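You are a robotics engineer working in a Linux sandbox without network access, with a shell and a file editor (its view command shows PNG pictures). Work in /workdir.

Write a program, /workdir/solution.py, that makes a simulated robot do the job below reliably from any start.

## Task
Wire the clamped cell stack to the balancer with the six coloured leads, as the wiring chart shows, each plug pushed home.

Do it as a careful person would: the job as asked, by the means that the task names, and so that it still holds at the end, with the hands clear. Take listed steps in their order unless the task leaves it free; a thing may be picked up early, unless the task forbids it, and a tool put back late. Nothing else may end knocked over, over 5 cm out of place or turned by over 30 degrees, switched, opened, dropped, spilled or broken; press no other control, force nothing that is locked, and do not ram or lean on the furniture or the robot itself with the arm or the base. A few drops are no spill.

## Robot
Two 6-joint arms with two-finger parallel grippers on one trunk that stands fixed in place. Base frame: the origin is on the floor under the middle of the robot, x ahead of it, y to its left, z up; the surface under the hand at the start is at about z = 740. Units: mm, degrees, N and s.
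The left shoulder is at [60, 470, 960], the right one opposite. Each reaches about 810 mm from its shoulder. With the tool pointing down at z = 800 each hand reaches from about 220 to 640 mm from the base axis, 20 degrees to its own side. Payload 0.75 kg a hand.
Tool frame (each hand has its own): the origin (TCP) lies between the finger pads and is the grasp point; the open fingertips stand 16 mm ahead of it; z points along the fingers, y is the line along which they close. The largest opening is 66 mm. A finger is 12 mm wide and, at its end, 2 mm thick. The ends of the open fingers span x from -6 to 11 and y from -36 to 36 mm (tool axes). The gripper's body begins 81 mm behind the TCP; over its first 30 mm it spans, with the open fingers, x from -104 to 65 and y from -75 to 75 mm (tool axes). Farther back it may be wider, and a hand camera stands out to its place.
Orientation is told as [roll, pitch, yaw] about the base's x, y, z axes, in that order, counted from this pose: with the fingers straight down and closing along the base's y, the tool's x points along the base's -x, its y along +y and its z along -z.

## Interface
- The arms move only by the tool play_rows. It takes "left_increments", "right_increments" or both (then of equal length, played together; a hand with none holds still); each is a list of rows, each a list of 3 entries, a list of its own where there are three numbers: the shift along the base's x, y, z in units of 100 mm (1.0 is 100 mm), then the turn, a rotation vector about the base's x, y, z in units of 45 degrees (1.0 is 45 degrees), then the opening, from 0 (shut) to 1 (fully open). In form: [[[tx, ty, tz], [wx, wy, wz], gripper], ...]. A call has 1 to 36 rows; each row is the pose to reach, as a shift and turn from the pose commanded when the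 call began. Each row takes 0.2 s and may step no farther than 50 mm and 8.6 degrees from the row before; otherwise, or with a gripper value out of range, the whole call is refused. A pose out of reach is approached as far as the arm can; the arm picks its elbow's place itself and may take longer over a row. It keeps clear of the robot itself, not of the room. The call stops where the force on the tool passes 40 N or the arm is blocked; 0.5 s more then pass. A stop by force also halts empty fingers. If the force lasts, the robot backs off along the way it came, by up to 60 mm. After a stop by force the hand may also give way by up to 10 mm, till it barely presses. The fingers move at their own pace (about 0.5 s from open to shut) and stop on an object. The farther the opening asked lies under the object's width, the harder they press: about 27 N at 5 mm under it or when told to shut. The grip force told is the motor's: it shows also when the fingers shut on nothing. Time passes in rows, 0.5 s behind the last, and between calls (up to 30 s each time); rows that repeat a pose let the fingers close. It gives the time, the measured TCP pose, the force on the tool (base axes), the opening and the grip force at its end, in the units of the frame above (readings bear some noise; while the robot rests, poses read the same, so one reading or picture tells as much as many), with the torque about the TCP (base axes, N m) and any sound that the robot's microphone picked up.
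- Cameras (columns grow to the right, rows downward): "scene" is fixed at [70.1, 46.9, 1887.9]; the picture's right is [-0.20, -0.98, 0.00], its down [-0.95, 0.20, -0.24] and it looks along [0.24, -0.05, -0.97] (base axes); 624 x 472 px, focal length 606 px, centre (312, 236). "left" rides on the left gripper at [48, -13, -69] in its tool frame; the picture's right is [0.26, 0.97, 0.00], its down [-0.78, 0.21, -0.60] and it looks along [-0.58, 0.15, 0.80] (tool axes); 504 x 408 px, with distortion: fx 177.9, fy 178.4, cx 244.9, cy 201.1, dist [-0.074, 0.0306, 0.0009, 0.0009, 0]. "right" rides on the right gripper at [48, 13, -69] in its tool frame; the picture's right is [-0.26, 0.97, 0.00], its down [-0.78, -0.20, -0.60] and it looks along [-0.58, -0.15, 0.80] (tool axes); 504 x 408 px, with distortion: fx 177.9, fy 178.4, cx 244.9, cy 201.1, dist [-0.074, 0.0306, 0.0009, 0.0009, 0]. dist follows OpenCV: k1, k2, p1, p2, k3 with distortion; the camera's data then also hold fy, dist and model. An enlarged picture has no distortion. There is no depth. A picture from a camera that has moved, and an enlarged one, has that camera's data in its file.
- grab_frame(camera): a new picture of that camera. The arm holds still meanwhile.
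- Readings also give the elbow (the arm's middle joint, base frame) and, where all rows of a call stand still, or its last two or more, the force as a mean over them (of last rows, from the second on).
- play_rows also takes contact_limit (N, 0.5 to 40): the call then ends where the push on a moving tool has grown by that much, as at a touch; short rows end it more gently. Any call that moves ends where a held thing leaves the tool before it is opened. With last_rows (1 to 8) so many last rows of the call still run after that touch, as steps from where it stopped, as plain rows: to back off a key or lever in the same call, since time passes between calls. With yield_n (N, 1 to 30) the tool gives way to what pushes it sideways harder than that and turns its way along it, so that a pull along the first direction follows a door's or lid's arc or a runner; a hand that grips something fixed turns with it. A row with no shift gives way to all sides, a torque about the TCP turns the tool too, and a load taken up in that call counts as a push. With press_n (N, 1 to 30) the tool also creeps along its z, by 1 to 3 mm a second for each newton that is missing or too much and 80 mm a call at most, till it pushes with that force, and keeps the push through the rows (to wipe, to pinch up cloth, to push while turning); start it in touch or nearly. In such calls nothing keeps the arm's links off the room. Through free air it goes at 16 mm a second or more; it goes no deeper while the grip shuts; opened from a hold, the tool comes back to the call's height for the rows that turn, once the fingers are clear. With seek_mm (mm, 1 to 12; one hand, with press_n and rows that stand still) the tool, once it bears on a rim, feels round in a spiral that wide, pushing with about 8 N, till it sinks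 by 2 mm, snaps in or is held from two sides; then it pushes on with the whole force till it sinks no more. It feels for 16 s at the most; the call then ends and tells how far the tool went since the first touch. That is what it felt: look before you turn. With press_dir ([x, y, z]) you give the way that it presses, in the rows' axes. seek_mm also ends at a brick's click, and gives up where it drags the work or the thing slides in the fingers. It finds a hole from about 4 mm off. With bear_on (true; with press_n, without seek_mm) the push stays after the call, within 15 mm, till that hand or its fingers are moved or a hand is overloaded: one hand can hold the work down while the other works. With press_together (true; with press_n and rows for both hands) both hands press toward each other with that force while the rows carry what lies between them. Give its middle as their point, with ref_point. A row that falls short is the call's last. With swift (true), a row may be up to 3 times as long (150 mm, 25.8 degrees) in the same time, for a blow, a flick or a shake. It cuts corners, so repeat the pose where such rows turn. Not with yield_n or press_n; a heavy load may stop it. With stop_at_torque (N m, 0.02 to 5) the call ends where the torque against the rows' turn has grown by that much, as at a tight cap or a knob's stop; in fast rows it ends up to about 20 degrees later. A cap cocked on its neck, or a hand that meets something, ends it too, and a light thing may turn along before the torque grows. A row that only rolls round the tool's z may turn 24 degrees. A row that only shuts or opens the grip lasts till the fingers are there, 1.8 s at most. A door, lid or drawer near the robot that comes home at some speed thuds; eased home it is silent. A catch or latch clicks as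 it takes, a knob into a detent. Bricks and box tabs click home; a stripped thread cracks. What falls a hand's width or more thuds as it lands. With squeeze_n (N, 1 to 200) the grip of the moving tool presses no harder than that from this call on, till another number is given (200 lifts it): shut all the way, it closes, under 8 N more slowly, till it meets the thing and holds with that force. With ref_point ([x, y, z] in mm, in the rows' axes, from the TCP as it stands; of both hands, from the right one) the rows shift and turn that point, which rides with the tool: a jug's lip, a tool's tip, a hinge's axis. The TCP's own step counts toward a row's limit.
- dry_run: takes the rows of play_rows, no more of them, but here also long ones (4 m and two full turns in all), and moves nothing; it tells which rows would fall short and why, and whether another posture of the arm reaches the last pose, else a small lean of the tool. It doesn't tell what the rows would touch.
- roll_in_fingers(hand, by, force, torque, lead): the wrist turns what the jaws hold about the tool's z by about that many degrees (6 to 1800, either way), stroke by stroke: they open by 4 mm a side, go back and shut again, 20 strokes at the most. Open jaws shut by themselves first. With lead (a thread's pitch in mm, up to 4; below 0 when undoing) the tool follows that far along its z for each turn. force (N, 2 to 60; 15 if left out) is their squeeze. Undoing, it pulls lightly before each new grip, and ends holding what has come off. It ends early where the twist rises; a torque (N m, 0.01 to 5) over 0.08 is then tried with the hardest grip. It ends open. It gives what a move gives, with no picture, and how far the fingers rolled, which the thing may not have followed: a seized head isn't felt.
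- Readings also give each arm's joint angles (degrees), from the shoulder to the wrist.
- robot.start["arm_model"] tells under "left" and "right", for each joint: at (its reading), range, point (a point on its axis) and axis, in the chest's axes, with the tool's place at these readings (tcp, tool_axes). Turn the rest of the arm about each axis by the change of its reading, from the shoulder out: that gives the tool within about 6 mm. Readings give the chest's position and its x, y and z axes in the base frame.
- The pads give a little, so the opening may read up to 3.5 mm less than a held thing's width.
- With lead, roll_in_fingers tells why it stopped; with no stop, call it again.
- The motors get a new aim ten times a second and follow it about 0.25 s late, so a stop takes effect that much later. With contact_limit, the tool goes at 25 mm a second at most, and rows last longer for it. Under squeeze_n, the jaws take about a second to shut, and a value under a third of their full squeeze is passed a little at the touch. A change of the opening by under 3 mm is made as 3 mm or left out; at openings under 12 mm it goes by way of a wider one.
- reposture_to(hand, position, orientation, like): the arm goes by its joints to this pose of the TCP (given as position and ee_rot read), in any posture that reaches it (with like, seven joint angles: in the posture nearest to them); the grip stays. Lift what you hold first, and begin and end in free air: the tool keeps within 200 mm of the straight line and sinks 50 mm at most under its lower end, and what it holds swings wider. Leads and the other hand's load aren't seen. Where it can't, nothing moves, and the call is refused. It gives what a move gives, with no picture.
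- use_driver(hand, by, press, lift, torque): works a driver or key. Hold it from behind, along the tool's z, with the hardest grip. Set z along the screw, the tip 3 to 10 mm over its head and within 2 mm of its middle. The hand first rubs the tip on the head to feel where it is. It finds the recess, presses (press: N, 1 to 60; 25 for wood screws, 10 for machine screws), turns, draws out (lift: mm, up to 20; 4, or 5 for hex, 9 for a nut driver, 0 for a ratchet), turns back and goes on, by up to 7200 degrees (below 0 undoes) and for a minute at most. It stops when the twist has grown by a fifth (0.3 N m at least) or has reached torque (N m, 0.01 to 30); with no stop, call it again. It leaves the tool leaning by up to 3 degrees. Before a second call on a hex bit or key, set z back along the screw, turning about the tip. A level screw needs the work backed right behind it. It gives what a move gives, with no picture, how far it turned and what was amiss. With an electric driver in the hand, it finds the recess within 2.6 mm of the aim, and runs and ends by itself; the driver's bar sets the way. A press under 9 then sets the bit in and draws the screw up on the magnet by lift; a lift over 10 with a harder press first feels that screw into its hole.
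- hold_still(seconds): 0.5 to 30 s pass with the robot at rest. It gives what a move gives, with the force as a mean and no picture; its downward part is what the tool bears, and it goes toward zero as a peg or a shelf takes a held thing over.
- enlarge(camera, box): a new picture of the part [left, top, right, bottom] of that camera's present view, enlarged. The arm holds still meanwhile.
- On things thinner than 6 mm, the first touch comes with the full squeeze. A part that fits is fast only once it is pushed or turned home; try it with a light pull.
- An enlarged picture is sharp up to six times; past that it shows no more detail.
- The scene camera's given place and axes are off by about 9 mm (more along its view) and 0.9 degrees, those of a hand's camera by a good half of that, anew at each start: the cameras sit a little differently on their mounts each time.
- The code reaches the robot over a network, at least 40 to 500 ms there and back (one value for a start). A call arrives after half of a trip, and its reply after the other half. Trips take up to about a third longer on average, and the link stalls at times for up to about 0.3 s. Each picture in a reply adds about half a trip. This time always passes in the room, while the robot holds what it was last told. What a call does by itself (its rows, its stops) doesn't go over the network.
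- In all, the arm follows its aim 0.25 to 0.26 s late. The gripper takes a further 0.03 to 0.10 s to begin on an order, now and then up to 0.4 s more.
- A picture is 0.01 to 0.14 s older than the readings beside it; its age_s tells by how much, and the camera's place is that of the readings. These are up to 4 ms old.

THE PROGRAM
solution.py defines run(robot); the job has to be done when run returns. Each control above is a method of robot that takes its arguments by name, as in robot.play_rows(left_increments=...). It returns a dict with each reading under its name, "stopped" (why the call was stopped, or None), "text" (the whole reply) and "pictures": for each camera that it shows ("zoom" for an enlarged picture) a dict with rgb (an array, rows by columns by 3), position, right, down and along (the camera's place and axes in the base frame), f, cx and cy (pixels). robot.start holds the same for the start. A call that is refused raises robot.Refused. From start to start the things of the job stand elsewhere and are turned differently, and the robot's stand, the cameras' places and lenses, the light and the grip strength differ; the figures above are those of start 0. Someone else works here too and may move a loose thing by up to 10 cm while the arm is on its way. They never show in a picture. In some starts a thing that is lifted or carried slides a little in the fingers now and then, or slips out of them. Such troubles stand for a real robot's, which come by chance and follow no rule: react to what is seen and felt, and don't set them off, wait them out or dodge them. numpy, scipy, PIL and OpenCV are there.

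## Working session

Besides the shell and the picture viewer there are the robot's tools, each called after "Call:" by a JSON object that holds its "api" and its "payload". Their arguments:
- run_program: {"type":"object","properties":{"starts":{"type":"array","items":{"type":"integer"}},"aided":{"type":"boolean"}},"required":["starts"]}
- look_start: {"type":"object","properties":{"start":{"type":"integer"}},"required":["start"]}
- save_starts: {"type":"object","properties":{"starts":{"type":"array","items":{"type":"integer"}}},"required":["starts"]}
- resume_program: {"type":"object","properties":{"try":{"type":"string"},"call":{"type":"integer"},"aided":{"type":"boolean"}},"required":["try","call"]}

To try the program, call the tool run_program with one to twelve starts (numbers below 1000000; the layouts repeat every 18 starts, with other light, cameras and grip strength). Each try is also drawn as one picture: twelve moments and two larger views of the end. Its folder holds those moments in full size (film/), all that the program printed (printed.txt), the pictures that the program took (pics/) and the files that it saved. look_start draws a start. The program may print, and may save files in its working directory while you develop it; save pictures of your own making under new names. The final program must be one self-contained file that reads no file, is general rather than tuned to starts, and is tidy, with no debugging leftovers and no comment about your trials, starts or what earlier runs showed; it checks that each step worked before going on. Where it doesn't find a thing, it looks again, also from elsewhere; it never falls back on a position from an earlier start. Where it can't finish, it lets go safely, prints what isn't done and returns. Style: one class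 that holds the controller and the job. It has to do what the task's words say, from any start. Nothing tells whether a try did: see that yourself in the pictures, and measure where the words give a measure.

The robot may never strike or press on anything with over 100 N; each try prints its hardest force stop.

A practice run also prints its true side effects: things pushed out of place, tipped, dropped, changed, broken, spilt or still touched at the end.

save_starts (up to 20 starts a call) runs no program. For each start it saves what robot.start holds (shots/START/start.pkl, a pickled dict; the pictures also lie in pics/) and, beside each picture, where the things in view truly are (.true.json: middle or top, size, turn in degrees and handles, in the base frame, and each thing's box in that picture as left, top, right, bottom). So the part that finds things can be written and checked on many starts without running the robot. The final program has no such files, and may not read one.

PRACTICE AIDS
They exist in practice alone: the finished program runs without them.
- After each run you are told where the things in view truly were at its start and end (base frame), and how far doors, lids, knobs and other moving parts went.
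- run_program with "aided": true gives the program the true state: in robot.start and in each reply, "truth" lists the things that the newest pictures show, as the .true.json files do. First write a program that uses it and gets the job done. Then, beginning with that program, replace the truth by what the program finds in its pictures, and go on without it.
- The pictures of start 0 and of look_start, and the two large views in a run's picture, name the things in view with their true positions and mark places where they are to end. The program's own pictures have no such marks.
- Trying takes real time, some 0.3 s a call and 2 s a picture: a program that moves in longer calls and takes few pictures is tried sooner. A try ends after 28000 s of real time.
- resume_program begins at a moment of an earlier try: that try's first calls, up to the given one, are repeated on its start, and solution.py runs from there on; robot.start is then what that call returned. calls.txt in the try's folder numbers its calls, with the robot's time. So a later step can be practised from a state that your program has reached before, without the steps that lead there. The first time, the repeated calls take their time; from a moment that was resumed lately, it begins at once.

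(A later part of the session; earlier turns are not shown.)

View /workdir/tmp/a.png

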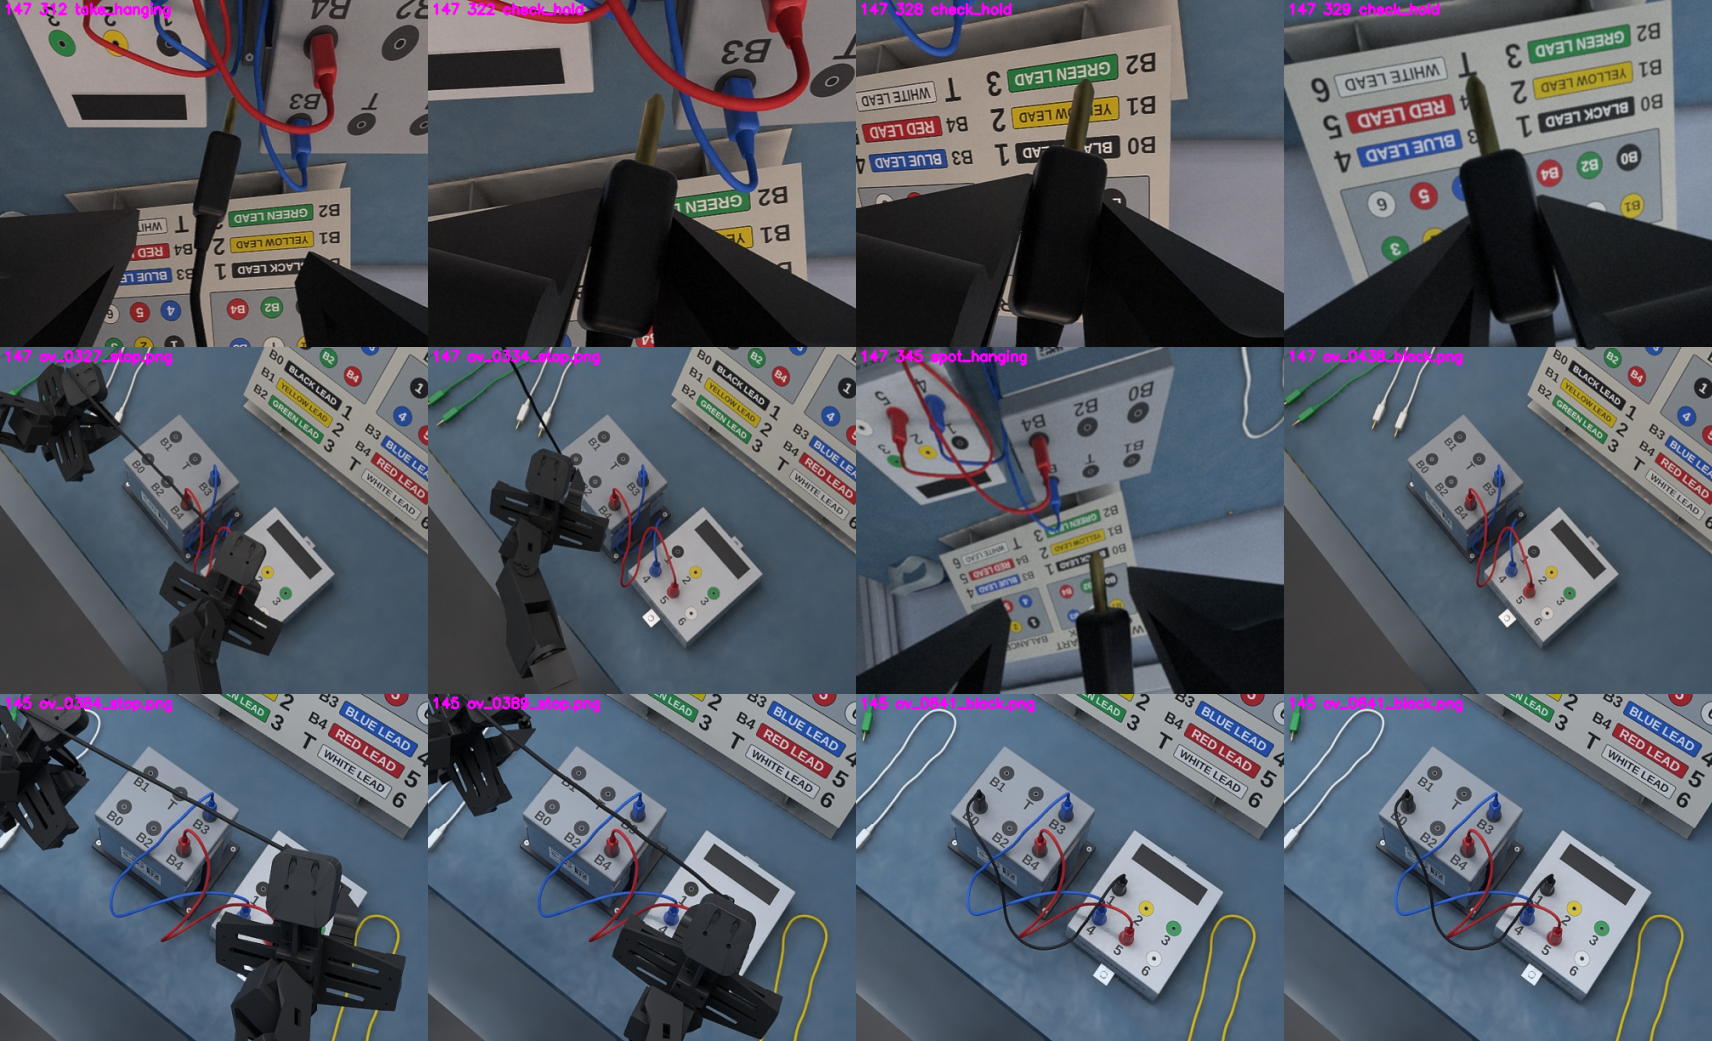

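```bash
cd /workdir && wc -l src/*.py && cat src/f_take.py
```

```text
   229 src/a_head.py
   128 src/b_disc.py
   192 src/c_plug.py
   380 src/d_base.py
   124 src/dev.py
    54 src/e_find.py
   338 src/f_take.py
   294 src/g_insert.py
   115 src/h_job.py
    12 src/x1.py
     8 src/x10.py
    14 src/x2.py
    23 src/x3.py
    33 src/x4.py
    15 src/x5.py
    37 src/x6.py
    49 src/x7.py
    16 src/x8.py
    23 src/x9.py
  2084 total
    # ---- taking a plug ----

    def reach_cost(self, hand, poses, opening, loose=()):
        """How awkward these tool poses are for the arm; infinite where it cannot or must not take them."""
        cost = 0
        for pose in poses:
            q = backward(hand, pose)
            margin = joint_margin(q)
            gap = self.clearance(hand, q, opening, loose) if margin > 3 else 0
            if gap < 1.5:
                return np.inf
            cost = max(cost, 40 / margin + 12 / gap)
        return cost

    def grasp_cost(self, hand, plug, grip, opening):
        """Cost of a grasp on the table, by the arm's posture and by what lies in the fingers' way."""
        pose = plug.pose @ grip
        others = [other.pose for plugs in self.lying.values() for other in plugs if other is not plug]
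        cost = self.reach_cost(hand, (pose, pose @ shift(-HOVER * Z)), opening, others)
        for height, weight in ((3, 2.0), (11, 0.4)):
            x, y, z = apply(inverse(pose), plug.litter.reshape(-1, 3) + height * Z).T
            back = np.maximum(17.5 - z, 0)
            cost += weight * np.sum((z < 19) & (np.abs(y) < opening / 2 + 4) & (x > -4 - 0.4 * back) & (x < 9.5 + 0.2 * back))
        return cost + sum(10 + 30 * (np.linalg.norm(turn_between(pose, missed)) < 12)
                          for missed in self.misses if apart(pose, missed) < 20)

    def ways(self, colour):
        """All ways to set about a plug on the table, the cheapest first.

        A grip that cannot insert costs more. The last resort is to straddle the pin, so as to make room.
        """
        ways = []
        for hand in SIDE:
            grips = [(abs(station) / 2 + 44 - lean, grip_pose(lean, station, 4))
                     for lean, station in itertools.product((44, 40), (0, 3, -4))]
            grips = [(cost + self.insertion(hand, socket_of(colour, hand), inverse(grip))[0], grip) for cost, grip in grips]
            grips += [(45 + abs(station) / 2, grip_pose(lean, station - 3 * facing, 4.5, facing))
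                      for lean, station, facing in itertools.product((0, -25, 25, 40), (0, -8, 8), (1, -1))]
            ways += [SimpleNamespace(hand=hand, cost=cost + 24 / (opening - 16), grip=grip, opening=opening)
                     for (cost, grip), opening in itertools.product(grips, (28, 22, 19))]
            ways += [SimpleNamespace(hand=hand, cost=68 + lean / 5, grip=grip_pose(-lean * facing, 31, 4.5, facing), opening=9)
                     for lean, facing in itertools.product((1, 25), (1, -1))]
        return sorted(ways, key=lambda way: way.cost)

    def plan(self, plugs, ways, limit=np.inf):
        """The cheapest of these ways for one of these plugs, or None."""
        best = None
        for way, plug in itertools.product(ways, plugs):
            if way.cost >= limit:
                break
            cost = way.cost + self.grasp_cost(way.hand, plug, way.grip, way.opening)
            if cost < limit:
                best, limit = SimpleNamespace(**{**vars(way), 'cost': cost, 'plug': plug}), cost
        return best

    def aim(self, plan, ways):
        """Hovers over the planned plug and plans anew from close by; None if that plan no longer holds."""
        hand, colour = plan.hand, plan.plug.colour
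        self.park(OTHER[hand])
        for _ in range(3):
            hover, known = plan.plug.pose @ plan.grip @ shift(-HOVER * Z), plan.plug
            self.opening[hand] = plan.opening
            if not self.go(hand, hover):
                break
            self.note_plugs(self.look(hand, apply(known.pose, 4 * Z), 2), known.pose[:3, 3], 130)
            self.lying[colour] = [plug for plug in self.lying[colour] if plug is not known]
            near = [plug for plug in self.lying[colour] if apart(plug.pose, known.pose) < 12]
            plan = self.plan(near[:1], [way for way in ways if way.hand == hand])
            if plan is None:
                break
            wanted = plan.plug.pose @ plan.grip @ shift(-HOVER * Z)
            if apart(hover, wanted) < 22 and np.linalg.norm(turn_between(hover, wanted)) < 15:
                return plan
        self.misses.append(hover @ shift(HOVER * Z))
        return None

    def descend(self, hand, pose):
        """Goes from hovering to a grasp pose; tells whether the way was free."""
        return (self.settle(hand, pose @ shift(-(HOVER - 12) * Z), 2)
                and self.approach(hand, 14 * Z, apply(pose, 14 * Z), pose[:3, 2], (24, 12, 5, 0), 1.0))

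    def make_room(self, hand, pose):
        """Opens the fingers wide around a plug's pin, so that they push aside what lies against the plug."""
        if self.descend(hand, pose):
            self.set_opening(hand, 56)
        self.step(hand, -HOVER * pose[:3, 2], speed=15)

    def shut_on(self, hand, colour, plug, grip, spare=0):
        """Shuts the fingers on a plug in that pose; tells whether they met its body and at most spare besides."""
        opening = self.opening[hand]
        self.set_opening(hand, 0)
        self.felt_nothing = self.reading[hand + '_opening'] < BODY_WIDTH / 2
        if -1.6 < self.reading[hand + '_opening'] - BODY_WIDTH < 1.6 + spare:
            self.held[hand] = SimpleNamespace(colour=colour, pose=inverse(grip))
            self.held[hand].pose[[0, 2], 3] = (inverse(self.tool(hand)) @ plug)[[0, 2], 3]
        else:
            self.set_opening(hand, opening)
        return self.holds(hand)

    def grasp(self, hand, colour, plug, grip, spare=0):
        """From hovering, takes hold of a plug that is in that pose; tells whether the hand has it."""
        if not (self.descend(hand, plug @ grip) and self.shut_on(hand, colour, plug, grip, spare)):
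            self.step(hand, -HOVER * (plug @ grip)[:3, 2], speed=15)
        return self.holds(hand)

    def pick(self, plan):
        """Takes the plug from the table and lifts it; tells whether the hand has it.

        A plug that keeps proving too wide lies on its edge and is taken across its corners.
        """
        hand, plug = plan.hand, plan.plug
        spare = 5.5 * (sum(apart(missed, plug.pose) < 25 for missed in self.misses) > 1)
        self.opening[hand] = plan.opening
        self.misses.append(plug.pose @ plan.grip)
        if plan.opening < BODY_WIDTH:
            self.make_room(hand, plug.pose @ plan.grip)
            self.lying[plug.colour] = []
        elif self.grasp(hand, plug.colour, plug.pose, plan.grip, spare):
            self.lying[plug.colour] = []
            self.step(hand, 70 * Z, speed=12)
            self.check_hold(hand)
        return self.holds(hand)

    def holds(self, hand):
        """Whether the fingers still have some part of the lead between them."""
        if self.reading[hand + '_opening'] < 1:
            self.held[hand] = None
        return self.held[hand] is not None

    def check_hold(self, hand, view=None):
        """Sees how the plug sits in the fingers now; tells whether that could be made out."""
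        load = self.held[hand]
        if self.holds(hand):
            view = view or self.look(hand, apply(self.tool(hand) @ load.pose, 12 * Z), 3)
            for reach in (0.4, 1, 2.5):
                fit = fit_plug(view, load.colour, view.tool @ load.pose, (1.2, 6, 1, 4, 0.7, 4), reach)
                if fit.pin > 0.55 and fit.match > 0.45 and fit.body * fit.match > 0.23:
                    load.pose = inverse(view.tool) @ fit.pose
                    return True
        return False

    def let_go(self, hand, opening, distance=HOVER):
        """Opens the fingers and draws them back."""
        self.held[hand] = None
        self.set_opening(hand, opening)
        self.step(hand, -distance * self.tool(hand)[:3, 2], speed=12)

    # ---- taking the plug that hangs from the other hand ----

    def hoist_postures(self, hand, end):
        """Ways to hold a lead up so that its far plug hangs at that point, as (cost, joint angles), the best first.

        An upright plug is tipped with its tail toward the other arm, where its cable already is.
        """
        load, here, options = self.held[hand], self.joints(hand), []
        outward, upright = bearing(end - shoulder(hand)), (self.tool(hand) @ load.pose)[2, 2] < -0.8
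        for yaw, pitch, roll in itertools.product(range(-45, 46, 15), (-0.9, -0.5, -0.2, 0.1, 0.4), range(-120, 121, 20)):
            pose = frame(heading(outward + yaw) + pitch * Z, -Z, (0, 0, 0)) @ spin(2, roll)
            plug = pose @ load.pose
            if -0.8 < plug[2, 2] < 0.3:
                cable = hanging_cable(plug)
                q = backward(hand, shift(end - cable[-1]) @ pose)
                if joint_margin(q) > 4 and cable_gap(hand, pose, cable) > 10:
                    wrong_way = 20 * upright * max(0.6 - plug[1, 2] * SIDE[hand], 0)
                    options.append((60 / joint_margin(q) + 3 * abs(plug[2, 2]) + np.abs(q - here).max() / 40 + wrong_way, q))
        return sorted(options, key=lambda option: option[0])

    def hoist_path(self, hand, postures, through=()):
        """Path to the best of these postures on which the hanging cable keeps off the hand."""
        paths = []
        for cost, q in postures[:12]:
            path = self.path_through(hand, [*through, q])
            poses = [forward(hand, q) for q in path[3::2]]
            gaps = [cable_gap(hand, pose, hanging_cable(pose @ self.held[hand].pose)) for pose in poses]
            rises = [-(pose @ self.held[hand].pose)[2, 2] for pose in [self.tool(hand)] + poses]
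            paths.append((cost - min(gaps + [0]) + 50 * max(max(rises) - max(rises[0], 0.8), 0), path))
        return min(paths, key=lambda option: option[0], default=(0, [self.joints(hand)]))[1]

    def level_posture(self, hand, point):
        """Cost and joint angles that hold the plug at a point, its cable rising clear of the hand."""
        options = [(np.inf, None)]
        for rise, yaw in itertools.product((90, 70, 50, 30, 10), range(-60, 61, 15)):
            ahead, c, s = heading(bearing(point - shoulder(hand)) + yaw), np.cos(np.radians(rise)), np.sin(np.radians(rise))
            pose = frame(-c * ahead - s * Z, c * Z - s * ahead, point) @ inverse(self.held[hand].pose)
            cost = self.reach_cost(hand, [pose], 45)
            if cost < np.inf:
                cost += (90 - rise) / 20 + abs(yaw) / 30 + np.abs(backward(hand, pose) - self.joints(hand)).max() / 60
                options.append((cost, backward(hand, pose)))
        return min(options, key=lambda option: option[0])

    def catch_pose(self, hand, plug, avoid=()):
        """Cost and pose, with x toward the hand, of a hanging plug as that hand had best take it."""
        options, tail = [(np.inf, None)], apply(plug, PLUG_TAIL * Z)
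        for yaw in range(-75, 76, 15):
            pose = frame(plug[:3, 2], heading(bearing(shoulder(hand) - plug[:3, 3]) + yaw), plug[:3, 3])
            grasp = pose @ AIR_GRIP
            cost = self.reach_cost(hand, [grasp @ shift(-d * Z) for d in (-5, HOVER + 20)], 45)
            if cost < np.inf:
                cost += max(2 - cable_gap(hand, grasp, [tail, tail + 400 * Z]), 0) / 1.5 + abs(yaw) / 40
                askew = abs((pose[:3, 0] @ plug[:3, 0]) * (pose[:3, 0] @ plug[:3, 1]))
                cost += 6 * askew + 60 * max(askew - 0.35, 0)
                cost += sum(60 * max(other[:3, 0] @ pose[:3, 0] - 0.6, 0) for other in avoid)
                options.append((cost + np.linalg.norm(turn_between(self.tool(hand), grasp)) / 15, pose))
        return min(options, key=lambda option: option[0])

    def meeting_point(self, holder, tilt=0):
        """Where a lead's end can hang for the other hand to take, with the holder's postures for it.

        tilt allows for a plug that points toward the other arm, which then has to reach farther.
        """
        options = []
        for ahead, side, height in itertools.product((95, 130), range(-50, 151, 50), (220, 250, 280)):
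            end = np.array([self.panel['stack'][0, 3] - ahead, side * SIDE[holder], self.table + height])
            plug = frame(tilt * heading(bearing(shoulder(OTHER[holder]) - end)) - Z, X, end)
            postures = self.hoist_postures(holder, end)
            if postures:
                cost = postures[0][0] + min(self.catch_pose(OTHER[holder], plug)[0], 50)
                options.append((cost + ahead / 8 - height / 30 + 3 * (height < 250), end, postures))
        return min(options, key=lambda option: option[0], default=(0, end, []))[1:]

    def hoist(self, hand, over):
        """Lifts the held lead clear of the table, over that point; tells whether the hand still has it."""
        for height in (200, 170, 130, 80):
            postures = self.hoist_postures(hand, np.r_[over[:2], self.table + height])
            if postures:
                self.follow({hand: self.hoist_path(hand, postures, [self.raised(hand, self.joints(hand), self.table + 220)])}, 25)
                break
        return self.holds(hand)

    def offer(self, hand, tilt):
        """Holds the hanging lead where the other hand can take its end."""
        self.park(OTHER[hand])
        self.follow({hand: self.hoist_path(hand, self.meeting_point(hand, tilt)[1])}, 20)

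    def spot_hanging(self, hand, sides):
        """Looks for the hanging plug from a new side, with the lead first lifted for a picture of the background."""
        holder = OTHER[hand]
        load, low = self.held[holder], self.joints(holder)
        guess = frame(-Z, X, hanging_cable(self.tool(holder) @ load.pose)[-1])
        side = self.catch_pose(hand, guess, sides)[1]
        if side is None:
            return None
        sides.append(side)
        self.follow({holder: self.path_through(holder, [self.raised(holder, low, self.tool(holder)[2, 3] + 80)])}, 20)
        self.opening[hand] = 45
        self.travel(hand, backward(hand, side @ AIR_GRIP @ shift(-(HOVER + 60) * Z)))
        self.wait(1)
        background = self.look(hand, guess[:3, 3], 1.8)
        self.follow({holder: self.path_through(holder, [low])}, 10)
        self.wait(2)
        view = self.look(hand, guess[:3, 3], 1.8)
        drop_background(view, background)
        return find_hanging_plug(view, load.colour, guess, 110)

    def take_hanging(self, hand, plug):
        """Closes in on a hanging plug that was seen in that pose and takes it; tells whether the hand has it well.

        Where the plug comes to sit in the fingers tells how its distance was misjudged, for the next grasp.
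        Where that does not help, or the fingers miss, the hand comes from another side.
        """
        colour, missed, error = self.held[OTHER[hand]].colour, [], np.zeros(3)
        for _ in range(10):
            goal = None if plug is None else self.catch_pose(hand, plug, missed[-1:])[1]
            if goal is None or not self.holds(OTHER[hand]):
                break
            goal = goal @ shift(error)
            hover = goal @ AIR_GRIP @ shift(-HOVER * Z)
            if apart(hover, self.tool(hand)) > 14 or np.linalg.norm(turn_between(hover, self.tool(hand))) > 8:
                self.go(hand, hover, 8)
            elif self.grasp(hand, colour, goal, AIR_GRIP):
                seen = self.check_hold(hand)
                if seen:
                    error += (AIR_GRIP @ self.held[hand].pose)[:3, 3] * [0.3, 0, 0.3]
                if (seen and self.well_held(hand)) or not self.holds(OTHER[hand]):
                    return True
                self.let_go(hand, 45)
                self.wait(3)
                if np.linalg.norm(error) > 4.5:
                    missed, error = missed + [goal], np.zeros(3)
            else:
                missed.append(goal)
            plug = find_hanging_plug(self.look(hand, plug[:3, 3], 2.4), colour, plug, 50)
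        return False

    def draw_apart(self, hand):
        """Parts the hands after a catch with the cable all but taut, so that it cannot fall round the catching hand."""
        holder, pose = OTHER[hand], self.tool(hand)
        high, aside = self.joints(holder), 100 * SIDE[holder] * Y
        ways = [70 * SIDE[hand] * Y - back * unit(pose[:3, 2] * [1, 1, 0]) for back in (55, 30, 0)]
        way = next((way for way in ways if self.reach_cost(hand, [shift(way) @ pose], 45) < np.inf), np.zeros(3))
        span = np.subtract(*(apply(self.tool(arm) @ self.held[arm].pose, (PLUG_TAIL - 20) * Z) for arm in (holder, hand)))
        for share in (0.5, 1):
            across = (span + share * (aside - way))[:2]
            drop = span[2] - np.sqrt(max(span @ span - across @ across, 0)) + 14 * share
            goals = {hand: backward(hand, shift(share * way) @ pose), holder: self.moved(holder, high, share * aside - drop * Z)}
            self.follow({arm: self.path_through(arm, [q]) for arm, q in goals.items() if q is not None}, TETHERED_SPEED)

    def catch(self, hand):
        """Takes the plug that hangs from the other hand; tells whether this hand has it."""
        for tilt in (0, 0.8):
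            sides = []
            if self.holds(OTHER[hand]):
                self.offer(OTHER[hand], tilt)
            for _ in range(3):
                self.check_time()
                if self.holds(OTHER[hand]) and self.take_hanging(hand, self.spot_hanging(hand, sides)):
                    if self.holds(OTHER[hand]):
                        self.draw_apart(hand)
                    return True
        return False

    def resting_poses(self, hand, places):
        """Tool poses that set the held plug down at one of these places from the stack, the best first."""
        others, options = [plug.pose for plugs in self.lying.values() for plug in plugs], []
        for place, azimuth, lean, roll in itertools.product(places, range(120, 241, 30), (0, 0.45, 0.95), (0, 180)):
            pose = frame(lean * heading(azimuth) - Z, heading(azimuth + roll), (0, 0, 0))
            plug = pose @ self.held[hand].pose
            lowest = np.r_[apply(plug, [PLUG_TAIL * Z, PLUG_TIP * Z]) - PLUG_HALF * Z, apply(pose, FINGER[:, :3])][:, 2].min()
            pose[:3, 3] = *(self.panel['stack'][:2, 3] + place), self.table + 8 - lowest
            cost = self.reach_cost(hand, (pose, shift(HOVER * Z) @ pose), 28, others) + 10 * abs(plug[2, 2]) + 4 * plug[0, 2]
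            options.append((cost + sum(max(90 - apart(pose, other), 0) / 10 for other in others), pose))
        return [pose for cost, pose in sorted(options, key=lambda option: option[0]) if cost < np.inf]

    def lay_down(self, hand):
        """Lays the held lead on the hand's side of the table, or before the panels if its other end is plugged in."""
        self.park(OTHER[hand])
        tethered = self.loose_count(self.held[hand].colour) < 2
        places = itertools.product((-130, -90), (0, 60, 200, 260)) if tethered else itertools.product((-60, 0), (290, 360, 430))
        poses = self.resting_poses(hand, [(x, y * SIDE[hand] - 100) for x, y in places])
        if poses and not tethered:
            self.hoist(hand, poses[0][:3, 3] + 130 * X)
        for pose in poses[:3]:
            if self.go(hand, shift(HOVER * Z) @ pose, speed=TETHERED_SPEED if tethered else 20):
                self.step(hand, -HOVER * Z, contact_limit=10)
                break
        self.let_go(hand, 28)
        self.back_out(hand)
        self.park(hand)
```

```bash
cd /workdir && cat src/h_job.py src/g_insert.py
```

```text
    # ---- the job ----

    def refind(self, colour, last):
        """Looks for the loose plugs of a lead: where one was last, then all over the table."""
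        side = 1 if last[1] > self.panel['stack'][1, 3] else -1
        return self.search([colour], [(last, np.zeros(3))] + self.survey_places(side) + self.survey_places(-side))

    def fetch(self, colour):
        """Takes the lead up by one of its plugs; tells whether a hand has it."""
        ways, last = self.ways(colour), self.panel['stack'][:3, 3]
        for _ in range(8):
            if not self.lying[colour]:
                self.refind(colour, last)
            plan = self.plan(self.lying[colour], ways)
            if plan is None:
                return False
            last = plan.plug.pose[:3, 3]
            plan = self.aim(plan, ways)
            if plan and self.pick(plan) and self.hoist(plan.hand, apply(plan.plug.pose, -100 * Z)):
                return True
        return False

    def stand_by(self):
        """Brings the held plugs high up on their own sides, so that the cable hangs clear of the panels."""
        goals = {hand: self.level_posture(hand, self.panel['stack'][:3, 3] + (-60, 175 * SIDE[hand] - 105, 210))[1]
                 for hand in SIDE if self.holds(hand)}
        self.follow({hand: self.path_through(hand, [q]) for hand, q in goals.items() if q is not None}, TETHERED_SPEED)
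        return self.holds('left') and self.holds('right')

    def change_over(self, hand):
        """The other hand takes over holding the lead up, while this one lowers its plug and lets it hang."""
        other = OTHER[hand]
        if self.holds(hand) and self.holds(other) and self.stand_by():
            end, postures = self.meeting_point(other)
            low = self.level_posture(hand, end + 20 * Z + 40 * unit((shoulder(hand) - end) * [1, 1, 0]))[1]
            paths = {other: self.hoist_path(other, postures), hand: self.path_through(hand, [] if low is None else [low])}
            if self.follow(paths, TETHERED_SPEED) or self.holds(other):
                self.let_go(hand, 45)

    def start_over(self, colour, hand):
        """Unplugs the end of a lead that is in and holds the lead up by it, so that its other end can be taken anew."""
        socket = socket_of(colour, hand)
        self.stand_by()
        if self.unplug(hand, socket) and self.holds(hand):
            if self.holds(OTHER[hand]):
                self.change_over(OTHER[hand])
            else:
                self.hoist(hand, self.socket(socket) - 70 * X)

    def ready(self, hand, slack=0.5):
        return self.check_hold(hand) and self.well_held(hand, slack)

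    def wire(self, colour):
        """Takes the next step for a lead, again and again, till both its ends are in."""
        for _ in range(20):
            holders = [hand for hand in SIDE if self.holds(hand)]
            done = [hand for hand in SIDE if socket_of(colour, hand) in self.plugged]
            if len(done) == 2:
                break
            self.check_time()
            if done:
                hand, other = OTHER[done[0]], done[0]
                if not (self.holds(hand) and self.connect(hand)):
                    self.start_over(colour, other)
            elif not holders:
                if not self.fetch(colour):
                    break
            elif len(holders) == 1:
                if not self.catch(OTHER[holders[0]]) and self.holds(holders[0]):
                    self.lay_down(holders[0])
            elif self.stand_by():
                unfit = [hand for hand in SIDE if not self.ready(hand)]
                if unfit:
                    self.change_over(unfit[0])
                elif not self.connect('left'):
                    self.change_over('left')
        self.empty_hands()

    def empty_hands(self):
        """Lays down what the hands still hold and takes them out of the way."""
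        if self.holds('left') and self.holds('right'):
            self.change_over('right')
        for hand in SIDE:
            if self.holds(hand):
                self.lay_down(hand)
        for hand in SIDE:
            self.park(hand)

    def work(self):
        """Wires all leads and checks their seats, in as many rounds as it takes; tells whether all is well."""
        self.calibrate()
        self.search(WIRING, self.survey_places(1)[:2] + self.survey_places(-1)[:3])
        for _ in range(6):
            for colour in WIRING:
                self.wire(colour)
            if all([self.mend(hand) for hand in SIDE]) and len(self.plugged) == len(SOCKETS):
                return True
        return False

    def give_up(self):
        """Lays down what the hands hold or, where an arm cannot move, only opens them."""
        try:
            self.empty_hands()
        except (RuntimeError, self.robot.Refused):
            self.robot.play_rows(**{hand + '_increments': [[[0, 0, 0], [0, 0, 0], 1]] for hand in SIDE})

    def run(self):
        try:
            if self.work():
                print('All six leads are wired as the chart shows and were seen to sit home.')
                return
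        except (RuntimeError, self.robot.Refused) as error:
            print('Stopped:', error)
            self.give_up()
        print('Not done:', ', '.join(name for name in SOCKETS if name not in self.plugged) or 'a plug may not be home')
    # ---- inserting ----

    def insertion(self, hand, socket, held, avoid=(), azimuths=range(0, 360, 15)):
        """Cost and pose of the best way to stand a plug, held like that, in a socket."""
        foot, best, spheres = self.socket(socket), (np.inf, None), hand_spheres(hand, BODY_WIDTH + 8)
        others = [self.socket(name) for name in self.plugged]
        for azimuth in azimuths:
            home = frame(-Z, heading(azimuth), foot + PLUG_FACE * Z)
            tool = home @ inverse(held)
            cost = self.reach_cost(hand, (tool, shift(HOVER * Z) @ tool), BODY_WIDTH + 8)
            if cost < best[0]:
                eye, centres = apply(tool, self.mount[hand][:3, 3]) + 28 * Z, apply(tool, spheres[:, :3])
                for other in others:
                    cost += 12 * (segment_distance(other + np.outer((10, 25, 40), Z), eye, foot).min() < 17)
                    cost += 0.25 * max(15 - (segment_distance(centres, other, other + 90 * Z) - spheres[:, 3]).min(), 0)
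                cost += abs(backward(hand, tool)[3]) / 15 + sum(20 * (tried[:3, 0] @ home[:3, 0] > 0.9) for tried in avoid)
                if cost < best[0]:
                    best = cost, home
        return best

    def well_held(self, hand, slack=0):
        """Whether the plug sits in the fingers so that they can push it home or, with some slack, at least thread it."""
        load = self.held[hand]
        grip = inverse(load.pose)
        corner = apply(grip, (-2, 0, 17.5))
        return (grip[2, 0] > 0 and grip[2, 2] > 0.6 - 0.08 * slack and -16 - 3 * slack < corner[0] < 2 * slack - 2.7
                and abs(corner[2] + 3) < 8 + 2 * slack and abs(self.reading[hand + '_opening'] - BODY_WIDTH) < 2 + slack / 3
                and self.insertion(hand, socket_of(load.colour, hand), load.pose)[1] is not None)

    def find_mouth(self, view, socket):
        """Where a view shows a socket's mouth, or None."""
        key, point = SOCKETS[socket]
        panel = self.panel[key]
        for reach in (4, 1.5):
            middle = fit_disc(view, panel, point, reach)
            if middle is None:
                return None
            panel = panel @ shift(middle - point)
        return locate_disc(view, apply(panel, point))

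    def sight_socket(self, hand, socket, guess):
        """Looks at the held plug and the socket together; gives the socket's mouth, or the guess where it is hidden."""
        view = self.look(hand, (guess + 2 * apply(self.tool(hand) @ self.held[hand].pose, 10 * Z)) / 3, 2.7)
        self.check_hold(hand, view)
        mouth = self.find_mouth(view, socket)
        return guess if mouth is None else mouth

    def tip(self, hand):
        return apply(self.tool(hand) @ self.held[hand].pose, PLUG_TIP * Z)

    def lower(self, hand, mouth, heights, tolerance):
        return self.approach(hand, apply(self.held[hand].pose, PLUG_TIP * Z), mouth, -Z, heights, tolerance)

    def come_over(self, hand, socket, pose):
        """Brings the held plug to a tool pose over its socket; tells whether it got there.

        To the balancer's near row it comes from the near side, so that the slack falls clear of the other row.
        """
        x, y, _ = SOCKETS[socket][1]
        if hand == 'right' and x < 0:
            for distance in (90, 60, 30):
                aside = shift((-min(distance, 90 - y), 0, 90)) @ pose
                if self.reach_cost(hand, [aside], BODY_WIDTH + 8) < np.inf:
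                    if not (self.travel(hand, backward(hand, aside), TETHERED_SPEED)
                            and self.follow({hand: self.path_through(hand, [backward(hand, pose)])}, TETHERED_SPEED)):
                        return False
                    break
        return self.go(hand, pose, 4, TETHERED_SPEED) and self.holds(hand)

    def align(self, hand, socket, home, guess, heights):
        """Stands the held plug upright over its socket and lowers its tip through these heights; gives the mouth."""
        mouth = self.sight_socket(hand, socket, guess)
        self.settle(hand, frame(-Z, home[:3, 0], mouth + (PLUG_TIP + heights[0]) * Z) @ inverse(self.held[hand].pose), 1)
        self.lower(hand, mouth + heading(bearing(shoulder(hand) - mouth)), heights[1:], 1.5)
        return mouth

    def sweep(self, hand, home, width, drop):
        """Circles the pin low over the socket, wider and wider, to be rid of cables that would get under the plug.

        It ends on a stroke toward the hand, so that a pin that drags leaves the plug tipped the harmless way.
        """
        radii = np.minimum(np.arange(5, width + 12), width)
        angles = bearing(home[:3, 0]) + 30 * (np.arange(len(radii)) - len(radii) + 1)
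        places = [radius * heading(angle) - drop * min(radius / 9, 1) * Z for radius, angle in zip(radii, angles)]
        places += [places[-1], places[-1] + (3 + drop) * Z, places[-1] / 2 + (3 + drop) * Z, 3 * Z]
        self.play({hand: [(place, np.zeros(3)) for place in places]})
        return self.holds(hand)

    def thread(self, hand, socket, home):
        """Sets the held plug's pin into the socket's mouth; gives that mouth, or None if the pin did not go in.

        After a failure at this socket it first sweeps: for cables in the air, and then for those that lie there.
        A push makes the soft arm slide away from its shoulder, so the pin lands a little short and circles there.
        """
        if not self.come_over(hand, socket, shift(HOVER * Z) @ home @ inverse(self.held[hand].pose)):
            return None
        mouth, failures = self.align(hand, socket, home, self.socket(socket), (32, 22, 15, 10, 7)), len(self.failed[socket])
        if failures and self.sweep(hand, home, *((14, 0) if failures % 3 == 1 else (24, 4.5))):
            mouth = self.align(hand, socket, home, mouth, (12, 9, 7))
        if not self.holds(hand):
            return None
        short = heading(bearing(shoulder(hand) - mouth))
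        mouth = self.sight_socket(hand, socket, mouth)
        if not self.well_held(hand, 3) or (self.tool(hand) @ self.held[hand].pose)[2, 2] > -0.99:
            return None
        self.lower(hand, mouth + 1.3 * short, (4, 2.5), 0.6)
        self.step(hand, -4 * Z, speed=2.5)
        middle = 1.5 * short
        for attempt in range(5):
            circle = [(middle + 3 * heading(angle), np.zeros(3)) for angle in range(0, 721, 45)]
            self.play({hand: circle + [(middle, np.zeros(3))]}, press_n=5, press_dir=[0, 0, -1])
            if not self.holds(hand):
                break
            if mouth[2] - self.tip(hand)[2] > 5:
                return mouth
            if attempt % 2:
                mouth = self.sight_socket(hand, socket, mouth)
            middle = np.clip(1.5 * (mouth - self.tip(hand)), -5, 5) * [1, 1, 0]
        return None

    def press(self, hand, force, rows):
        """Pushes straight down (or pulls up, with a force below 0), giving way sideways."""
        self.play({hand: [STILL] * rows}, press_n=abs(force), press_dir=[0, 0, -float(np.sign(force))], yield_n=1)

    def rock(self, hand, force, mouth, upright, sway=0):
        """Like press, while the plug rocks about the socket's mouth and the upright tool pose, so that it cannot bind.

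        sway widens the rocking about the line along which the fingers close.
        """
        pose = self.tool(hand)
        back = 1.3 * np.clip(turn_between(pose, upright), -5, 5) * [1, 1, 0]
        rounds = [2.5 * heading(45 * k) + sway * (heading(45 * k) @ pose[:3, 1]) * pose[:3, 1] for k in range(1, 17)]
        turns = [min(k / 3, 1) * (back + turn) for k, turn in enumerate(rounds, 1)] + [back] * 2
        self.play({hand: [(np.zeros(3), turn) for turn in turns]}, press_n=abs(force), yield_n=1,
                  press_dir=[0, 0, -float(np.sign(force))], ref_point=[float(v) for v in mouth - pose[:3, 3]])

    def press_home(self, hand, mouth, forces):
        """Pushes the threaded plug down, harder and harder, till it snaps in or the fingers slide along it."""
        self.press(hand, 12, 5)
        if self.holds(hand):
            tilt = np.degrees(np.cross((self.tool(hand) @ self.held[hand].pose)[:3, 2], -Z))
            upright = nudge(np.r_[tilt / 2, 0, 0, 0]) @ self.tool(hand)
            for count, force in enumerate(forces):
                if self.holds(hand) and not self.snapped and mouth[2] - self.tip(hand)[2] < PLUG_TIP - PLUG_FACE + 3:
                    self.rock(hand, force, mouth, upright, min(1.5 * count, 3))
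        self.press(hand, 1, 8)

    def draw_out(self, hand, socket):
        """Pulls the held plug up till it is clear of the socket; tells whether it is."""
        mouth, upright = self.socket(socket), self.tool(hand)
        for force in (10, 14, 18, 22):
            if self.holds(hand) and self.tip(hand)[2] < mouth[2] + 5:
                self.rock(hand, -force, mouth, upright)
        return self.holds(hand) and self.tip(hand)[2] > mouth[2] + 5

    def release(self, hand):
        """Lets go of a plug that stands in its socket and takes the hand out of the way."""
        self.let_go(hand, 22, 25)
        self.back_out(hand)
        self.park(hand)

    def grip_anew(self, hand, plug, gap):
        """Moves the open fingers to their place on a plug that stands that far above its seat, and shuts them."""
        pose, self.held[hand] = shift(gap * Z) @ plug.pose, None
        return (all(self.settle(hand, pose @ AIR_GRIP, tolerance) for tolerance in (1, 2))
                and self.shut_on(hand, plug.colour, pose, AIR_GRIP))

    def seat(self, hand, socket, plug):
        """Pushes the threaded plug home; tells whether it was heard and seen to be there. If not, it is gripped anew."""
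        mouth, failures = apply(plug.pose, PLUG_FACE * Z), len(self.failed[socket])
        if not self.well_held(hand, 0.3):
            gap = self.tip(hand)[2] - apply(plug.pose, PLUG_TIP * Z)[2]
            self.set_opening(hand, 22)
            self.grip_anew(hand, plug, gap)
        if self.holds(hand):
            self.press_home(hand, mouth, (15, 18, 18, 21, 24)[:3 + failures // 2])
        self.set_opening(hand, 22)
        gap = self.seat_gap(self.look(hand, plug.pose[:3, 3], 2.7), socket, plug)
        plug.trusted = bool(self.snapped and (gap is None or gap < 1.5 + 0.15 * failures))
        if not plug.trusted:
            self.grip_anew(hand, plug, 5 if gap is None else gap)
        return plug.trusted

    def connect(self, hand):
        """Brings the held plug home in its socket and lets it go; tells whether it stands there now.

        After two failures it comes from a new side.
        """
        colour = self.held[hand].colour
        socket = socket_of(colour, hand)
        for attempt in range(6):
            self.check_time()
            if not (self.ready(hand, 3) if attempt else self.well_held(hand, 3)):
                break
            home = self.insertion(hand, socket, self.held[hand].pose, self.failed[socket][1::2][-1:])[1]
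            self.snapped = False
            mouth = self.thread(hand, socket, home)
            if mouth is not None:
                plug = SimpleNamespace(colour=colour, pose=rigid(home[:3, :3], mouth + PLUG_FACE * Z), pushed=False)
                if self.seat(hand, socket, plug) or not self.draw_out(hand, socket):
                    self.plugged[socket] = plug
                    self.release(hand)
                    if plug.trusted or not self.unplug(hand, socket):
                        return True
            self.failed[socket].append(home)
            self.step(hand, max(self.socket(socket)[2] + 100 - self.tool(hand)[2, 3], 0) * Z, speed=TETHERED_SPEED)
        return False

    # ---- checking and mending ----

    def seat_gap(self, view, socket, plug):
        """How far a view shows a plug above its seat, or None where it does not show it."""
        mouth = self.find_mouth(view, socket)
        if mouth is None:
            return None
        fits = [fit_plug(view, plug.colour, rigid(plug.pose[:3, :3], mouth + (PLUG_FACE + gap) * Z), (1, 1, 6, 0.2, 0.2, 3))
                for gap in (0, 5, 10)]
        fit = max(fits, key=lambda fit: fit.body * fit.match)
        gap = fit.pose[2, 3] - PLUG_FACE - mouth[2]
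        return gap if fit.body > 0.38 and fit.match > 0.6 and -2.5 < gap < 14 else None

    def inspect(self, hand):
        """Looks at this hand's panel from several sides; gives the gap under each plug, or None if it was not seen.

        A plug that was heard to snap in, and not to come out since, has that as one sight in its favour.
        """
        sockets = [socket_of(colour, hand) for colour in WIRING]
        gaps = {socket: [0] * plug.trusted for socket, plug in self.plugged.items() if socket in sockets}
        target = self.panel['stack' if hand == 'left' else 'balancer'][:3, 3] + PLUG_FACE * Z
        self.park(OTHER[hand])
        for azimuth in (115, 150, 200, 70, 240):
            view = self.look_from_above(hand, target, 310, 4.5, heading(azimuth * SIDE[hand]))
            for socket, seen in gaps.items():
                gap = view and self.seat_gap(view, socket, self.plugged[socket])
                if gap is not None:
                    seen.append(gap)
        return {socket: sorted(seen)[(len(seen) - 1) // 2] if seen else None for socket, seen in gaps.items()}

    def regrip(self, hand, socket, gap=0, spare=0):
        """Takes hold again of a plug in its socket, or feels that the socket is empty; tells whether the hand has it."""
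        plug, missed, empty = self.plugged[socket], [], 0
        faces = bearing(plug.pose[:3, 0]) + np.add.outer((0, 90, 180, 270), (0, -15, 15)).ravel()
        if not self.holds(OTHER[hand]):
            self.park(OTHER[hand])
        for opening in (22, 28, 22):
            del self.plugged[socket]
            home = self.insertion(hand, socket, inverse(AIR_GRIP), missed[1:], faces)[1]
            self.plugged[socket] = plug
            if home is None:
                break
            pose = rigid(home[:3, :3], plug.pose[:3, 3] + gap * Z)
            self.opening[hand], self.felt_nothing = opening, False
            if self.go(hand, pose @ AIR_GRIP @ shift(-HOVER * Z)) and self.grasp(hand, plug.colour, pose, AIR_GRIP, spare):
                plug.pose[:3, :3] = home[:3, :3]
                return True
            missed.append(home)
            empty += self.felt_nothing
            self.back_out(hand)
        if empty > 1:
            del self.plugged[socket]
        return False

    def unplug(self, hand, socket):
        """Takes a plug out of its socket again, so that it can be put in anew; tells whether the socket is empty."""
        if self.regrip(hand, socket):
            if self.draw_out(hand, socket):
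                del self.plugged[socket]
                self.step(hand, HOVER * Z, speed=TETHERED_SPEED)
            else:
                self.release(hand)
        return socket not in self.plugged

    def mend(self, hand):
        """Inspects this hand's panel; tells whether all was well.

        A plug that stands out, or is unseen and in doubt, gets another push. If it still stands out, it is put in anew.
        """
        well = True
        for socket, gap in self.inspect(hand).items():
            self.check_time()
            plug = self.plugged.get(socket)
            if plug and not plug.pushed and (gap is None or gap > 1.1):
                if self.regrip(hand, socket, gap or 0, 5):
                    self.snapped, plug.pushed = False, True
                    self.press_home(hand, self.socket(socket), (15, 18))
                    self.release(hand)
                well = False
            elif plug and gap is not None and gap > 1.6:
                self.unplug(hand, socket)
                self.wire(plug.colour)
                well = False
        self.park(hand)
        return well
```

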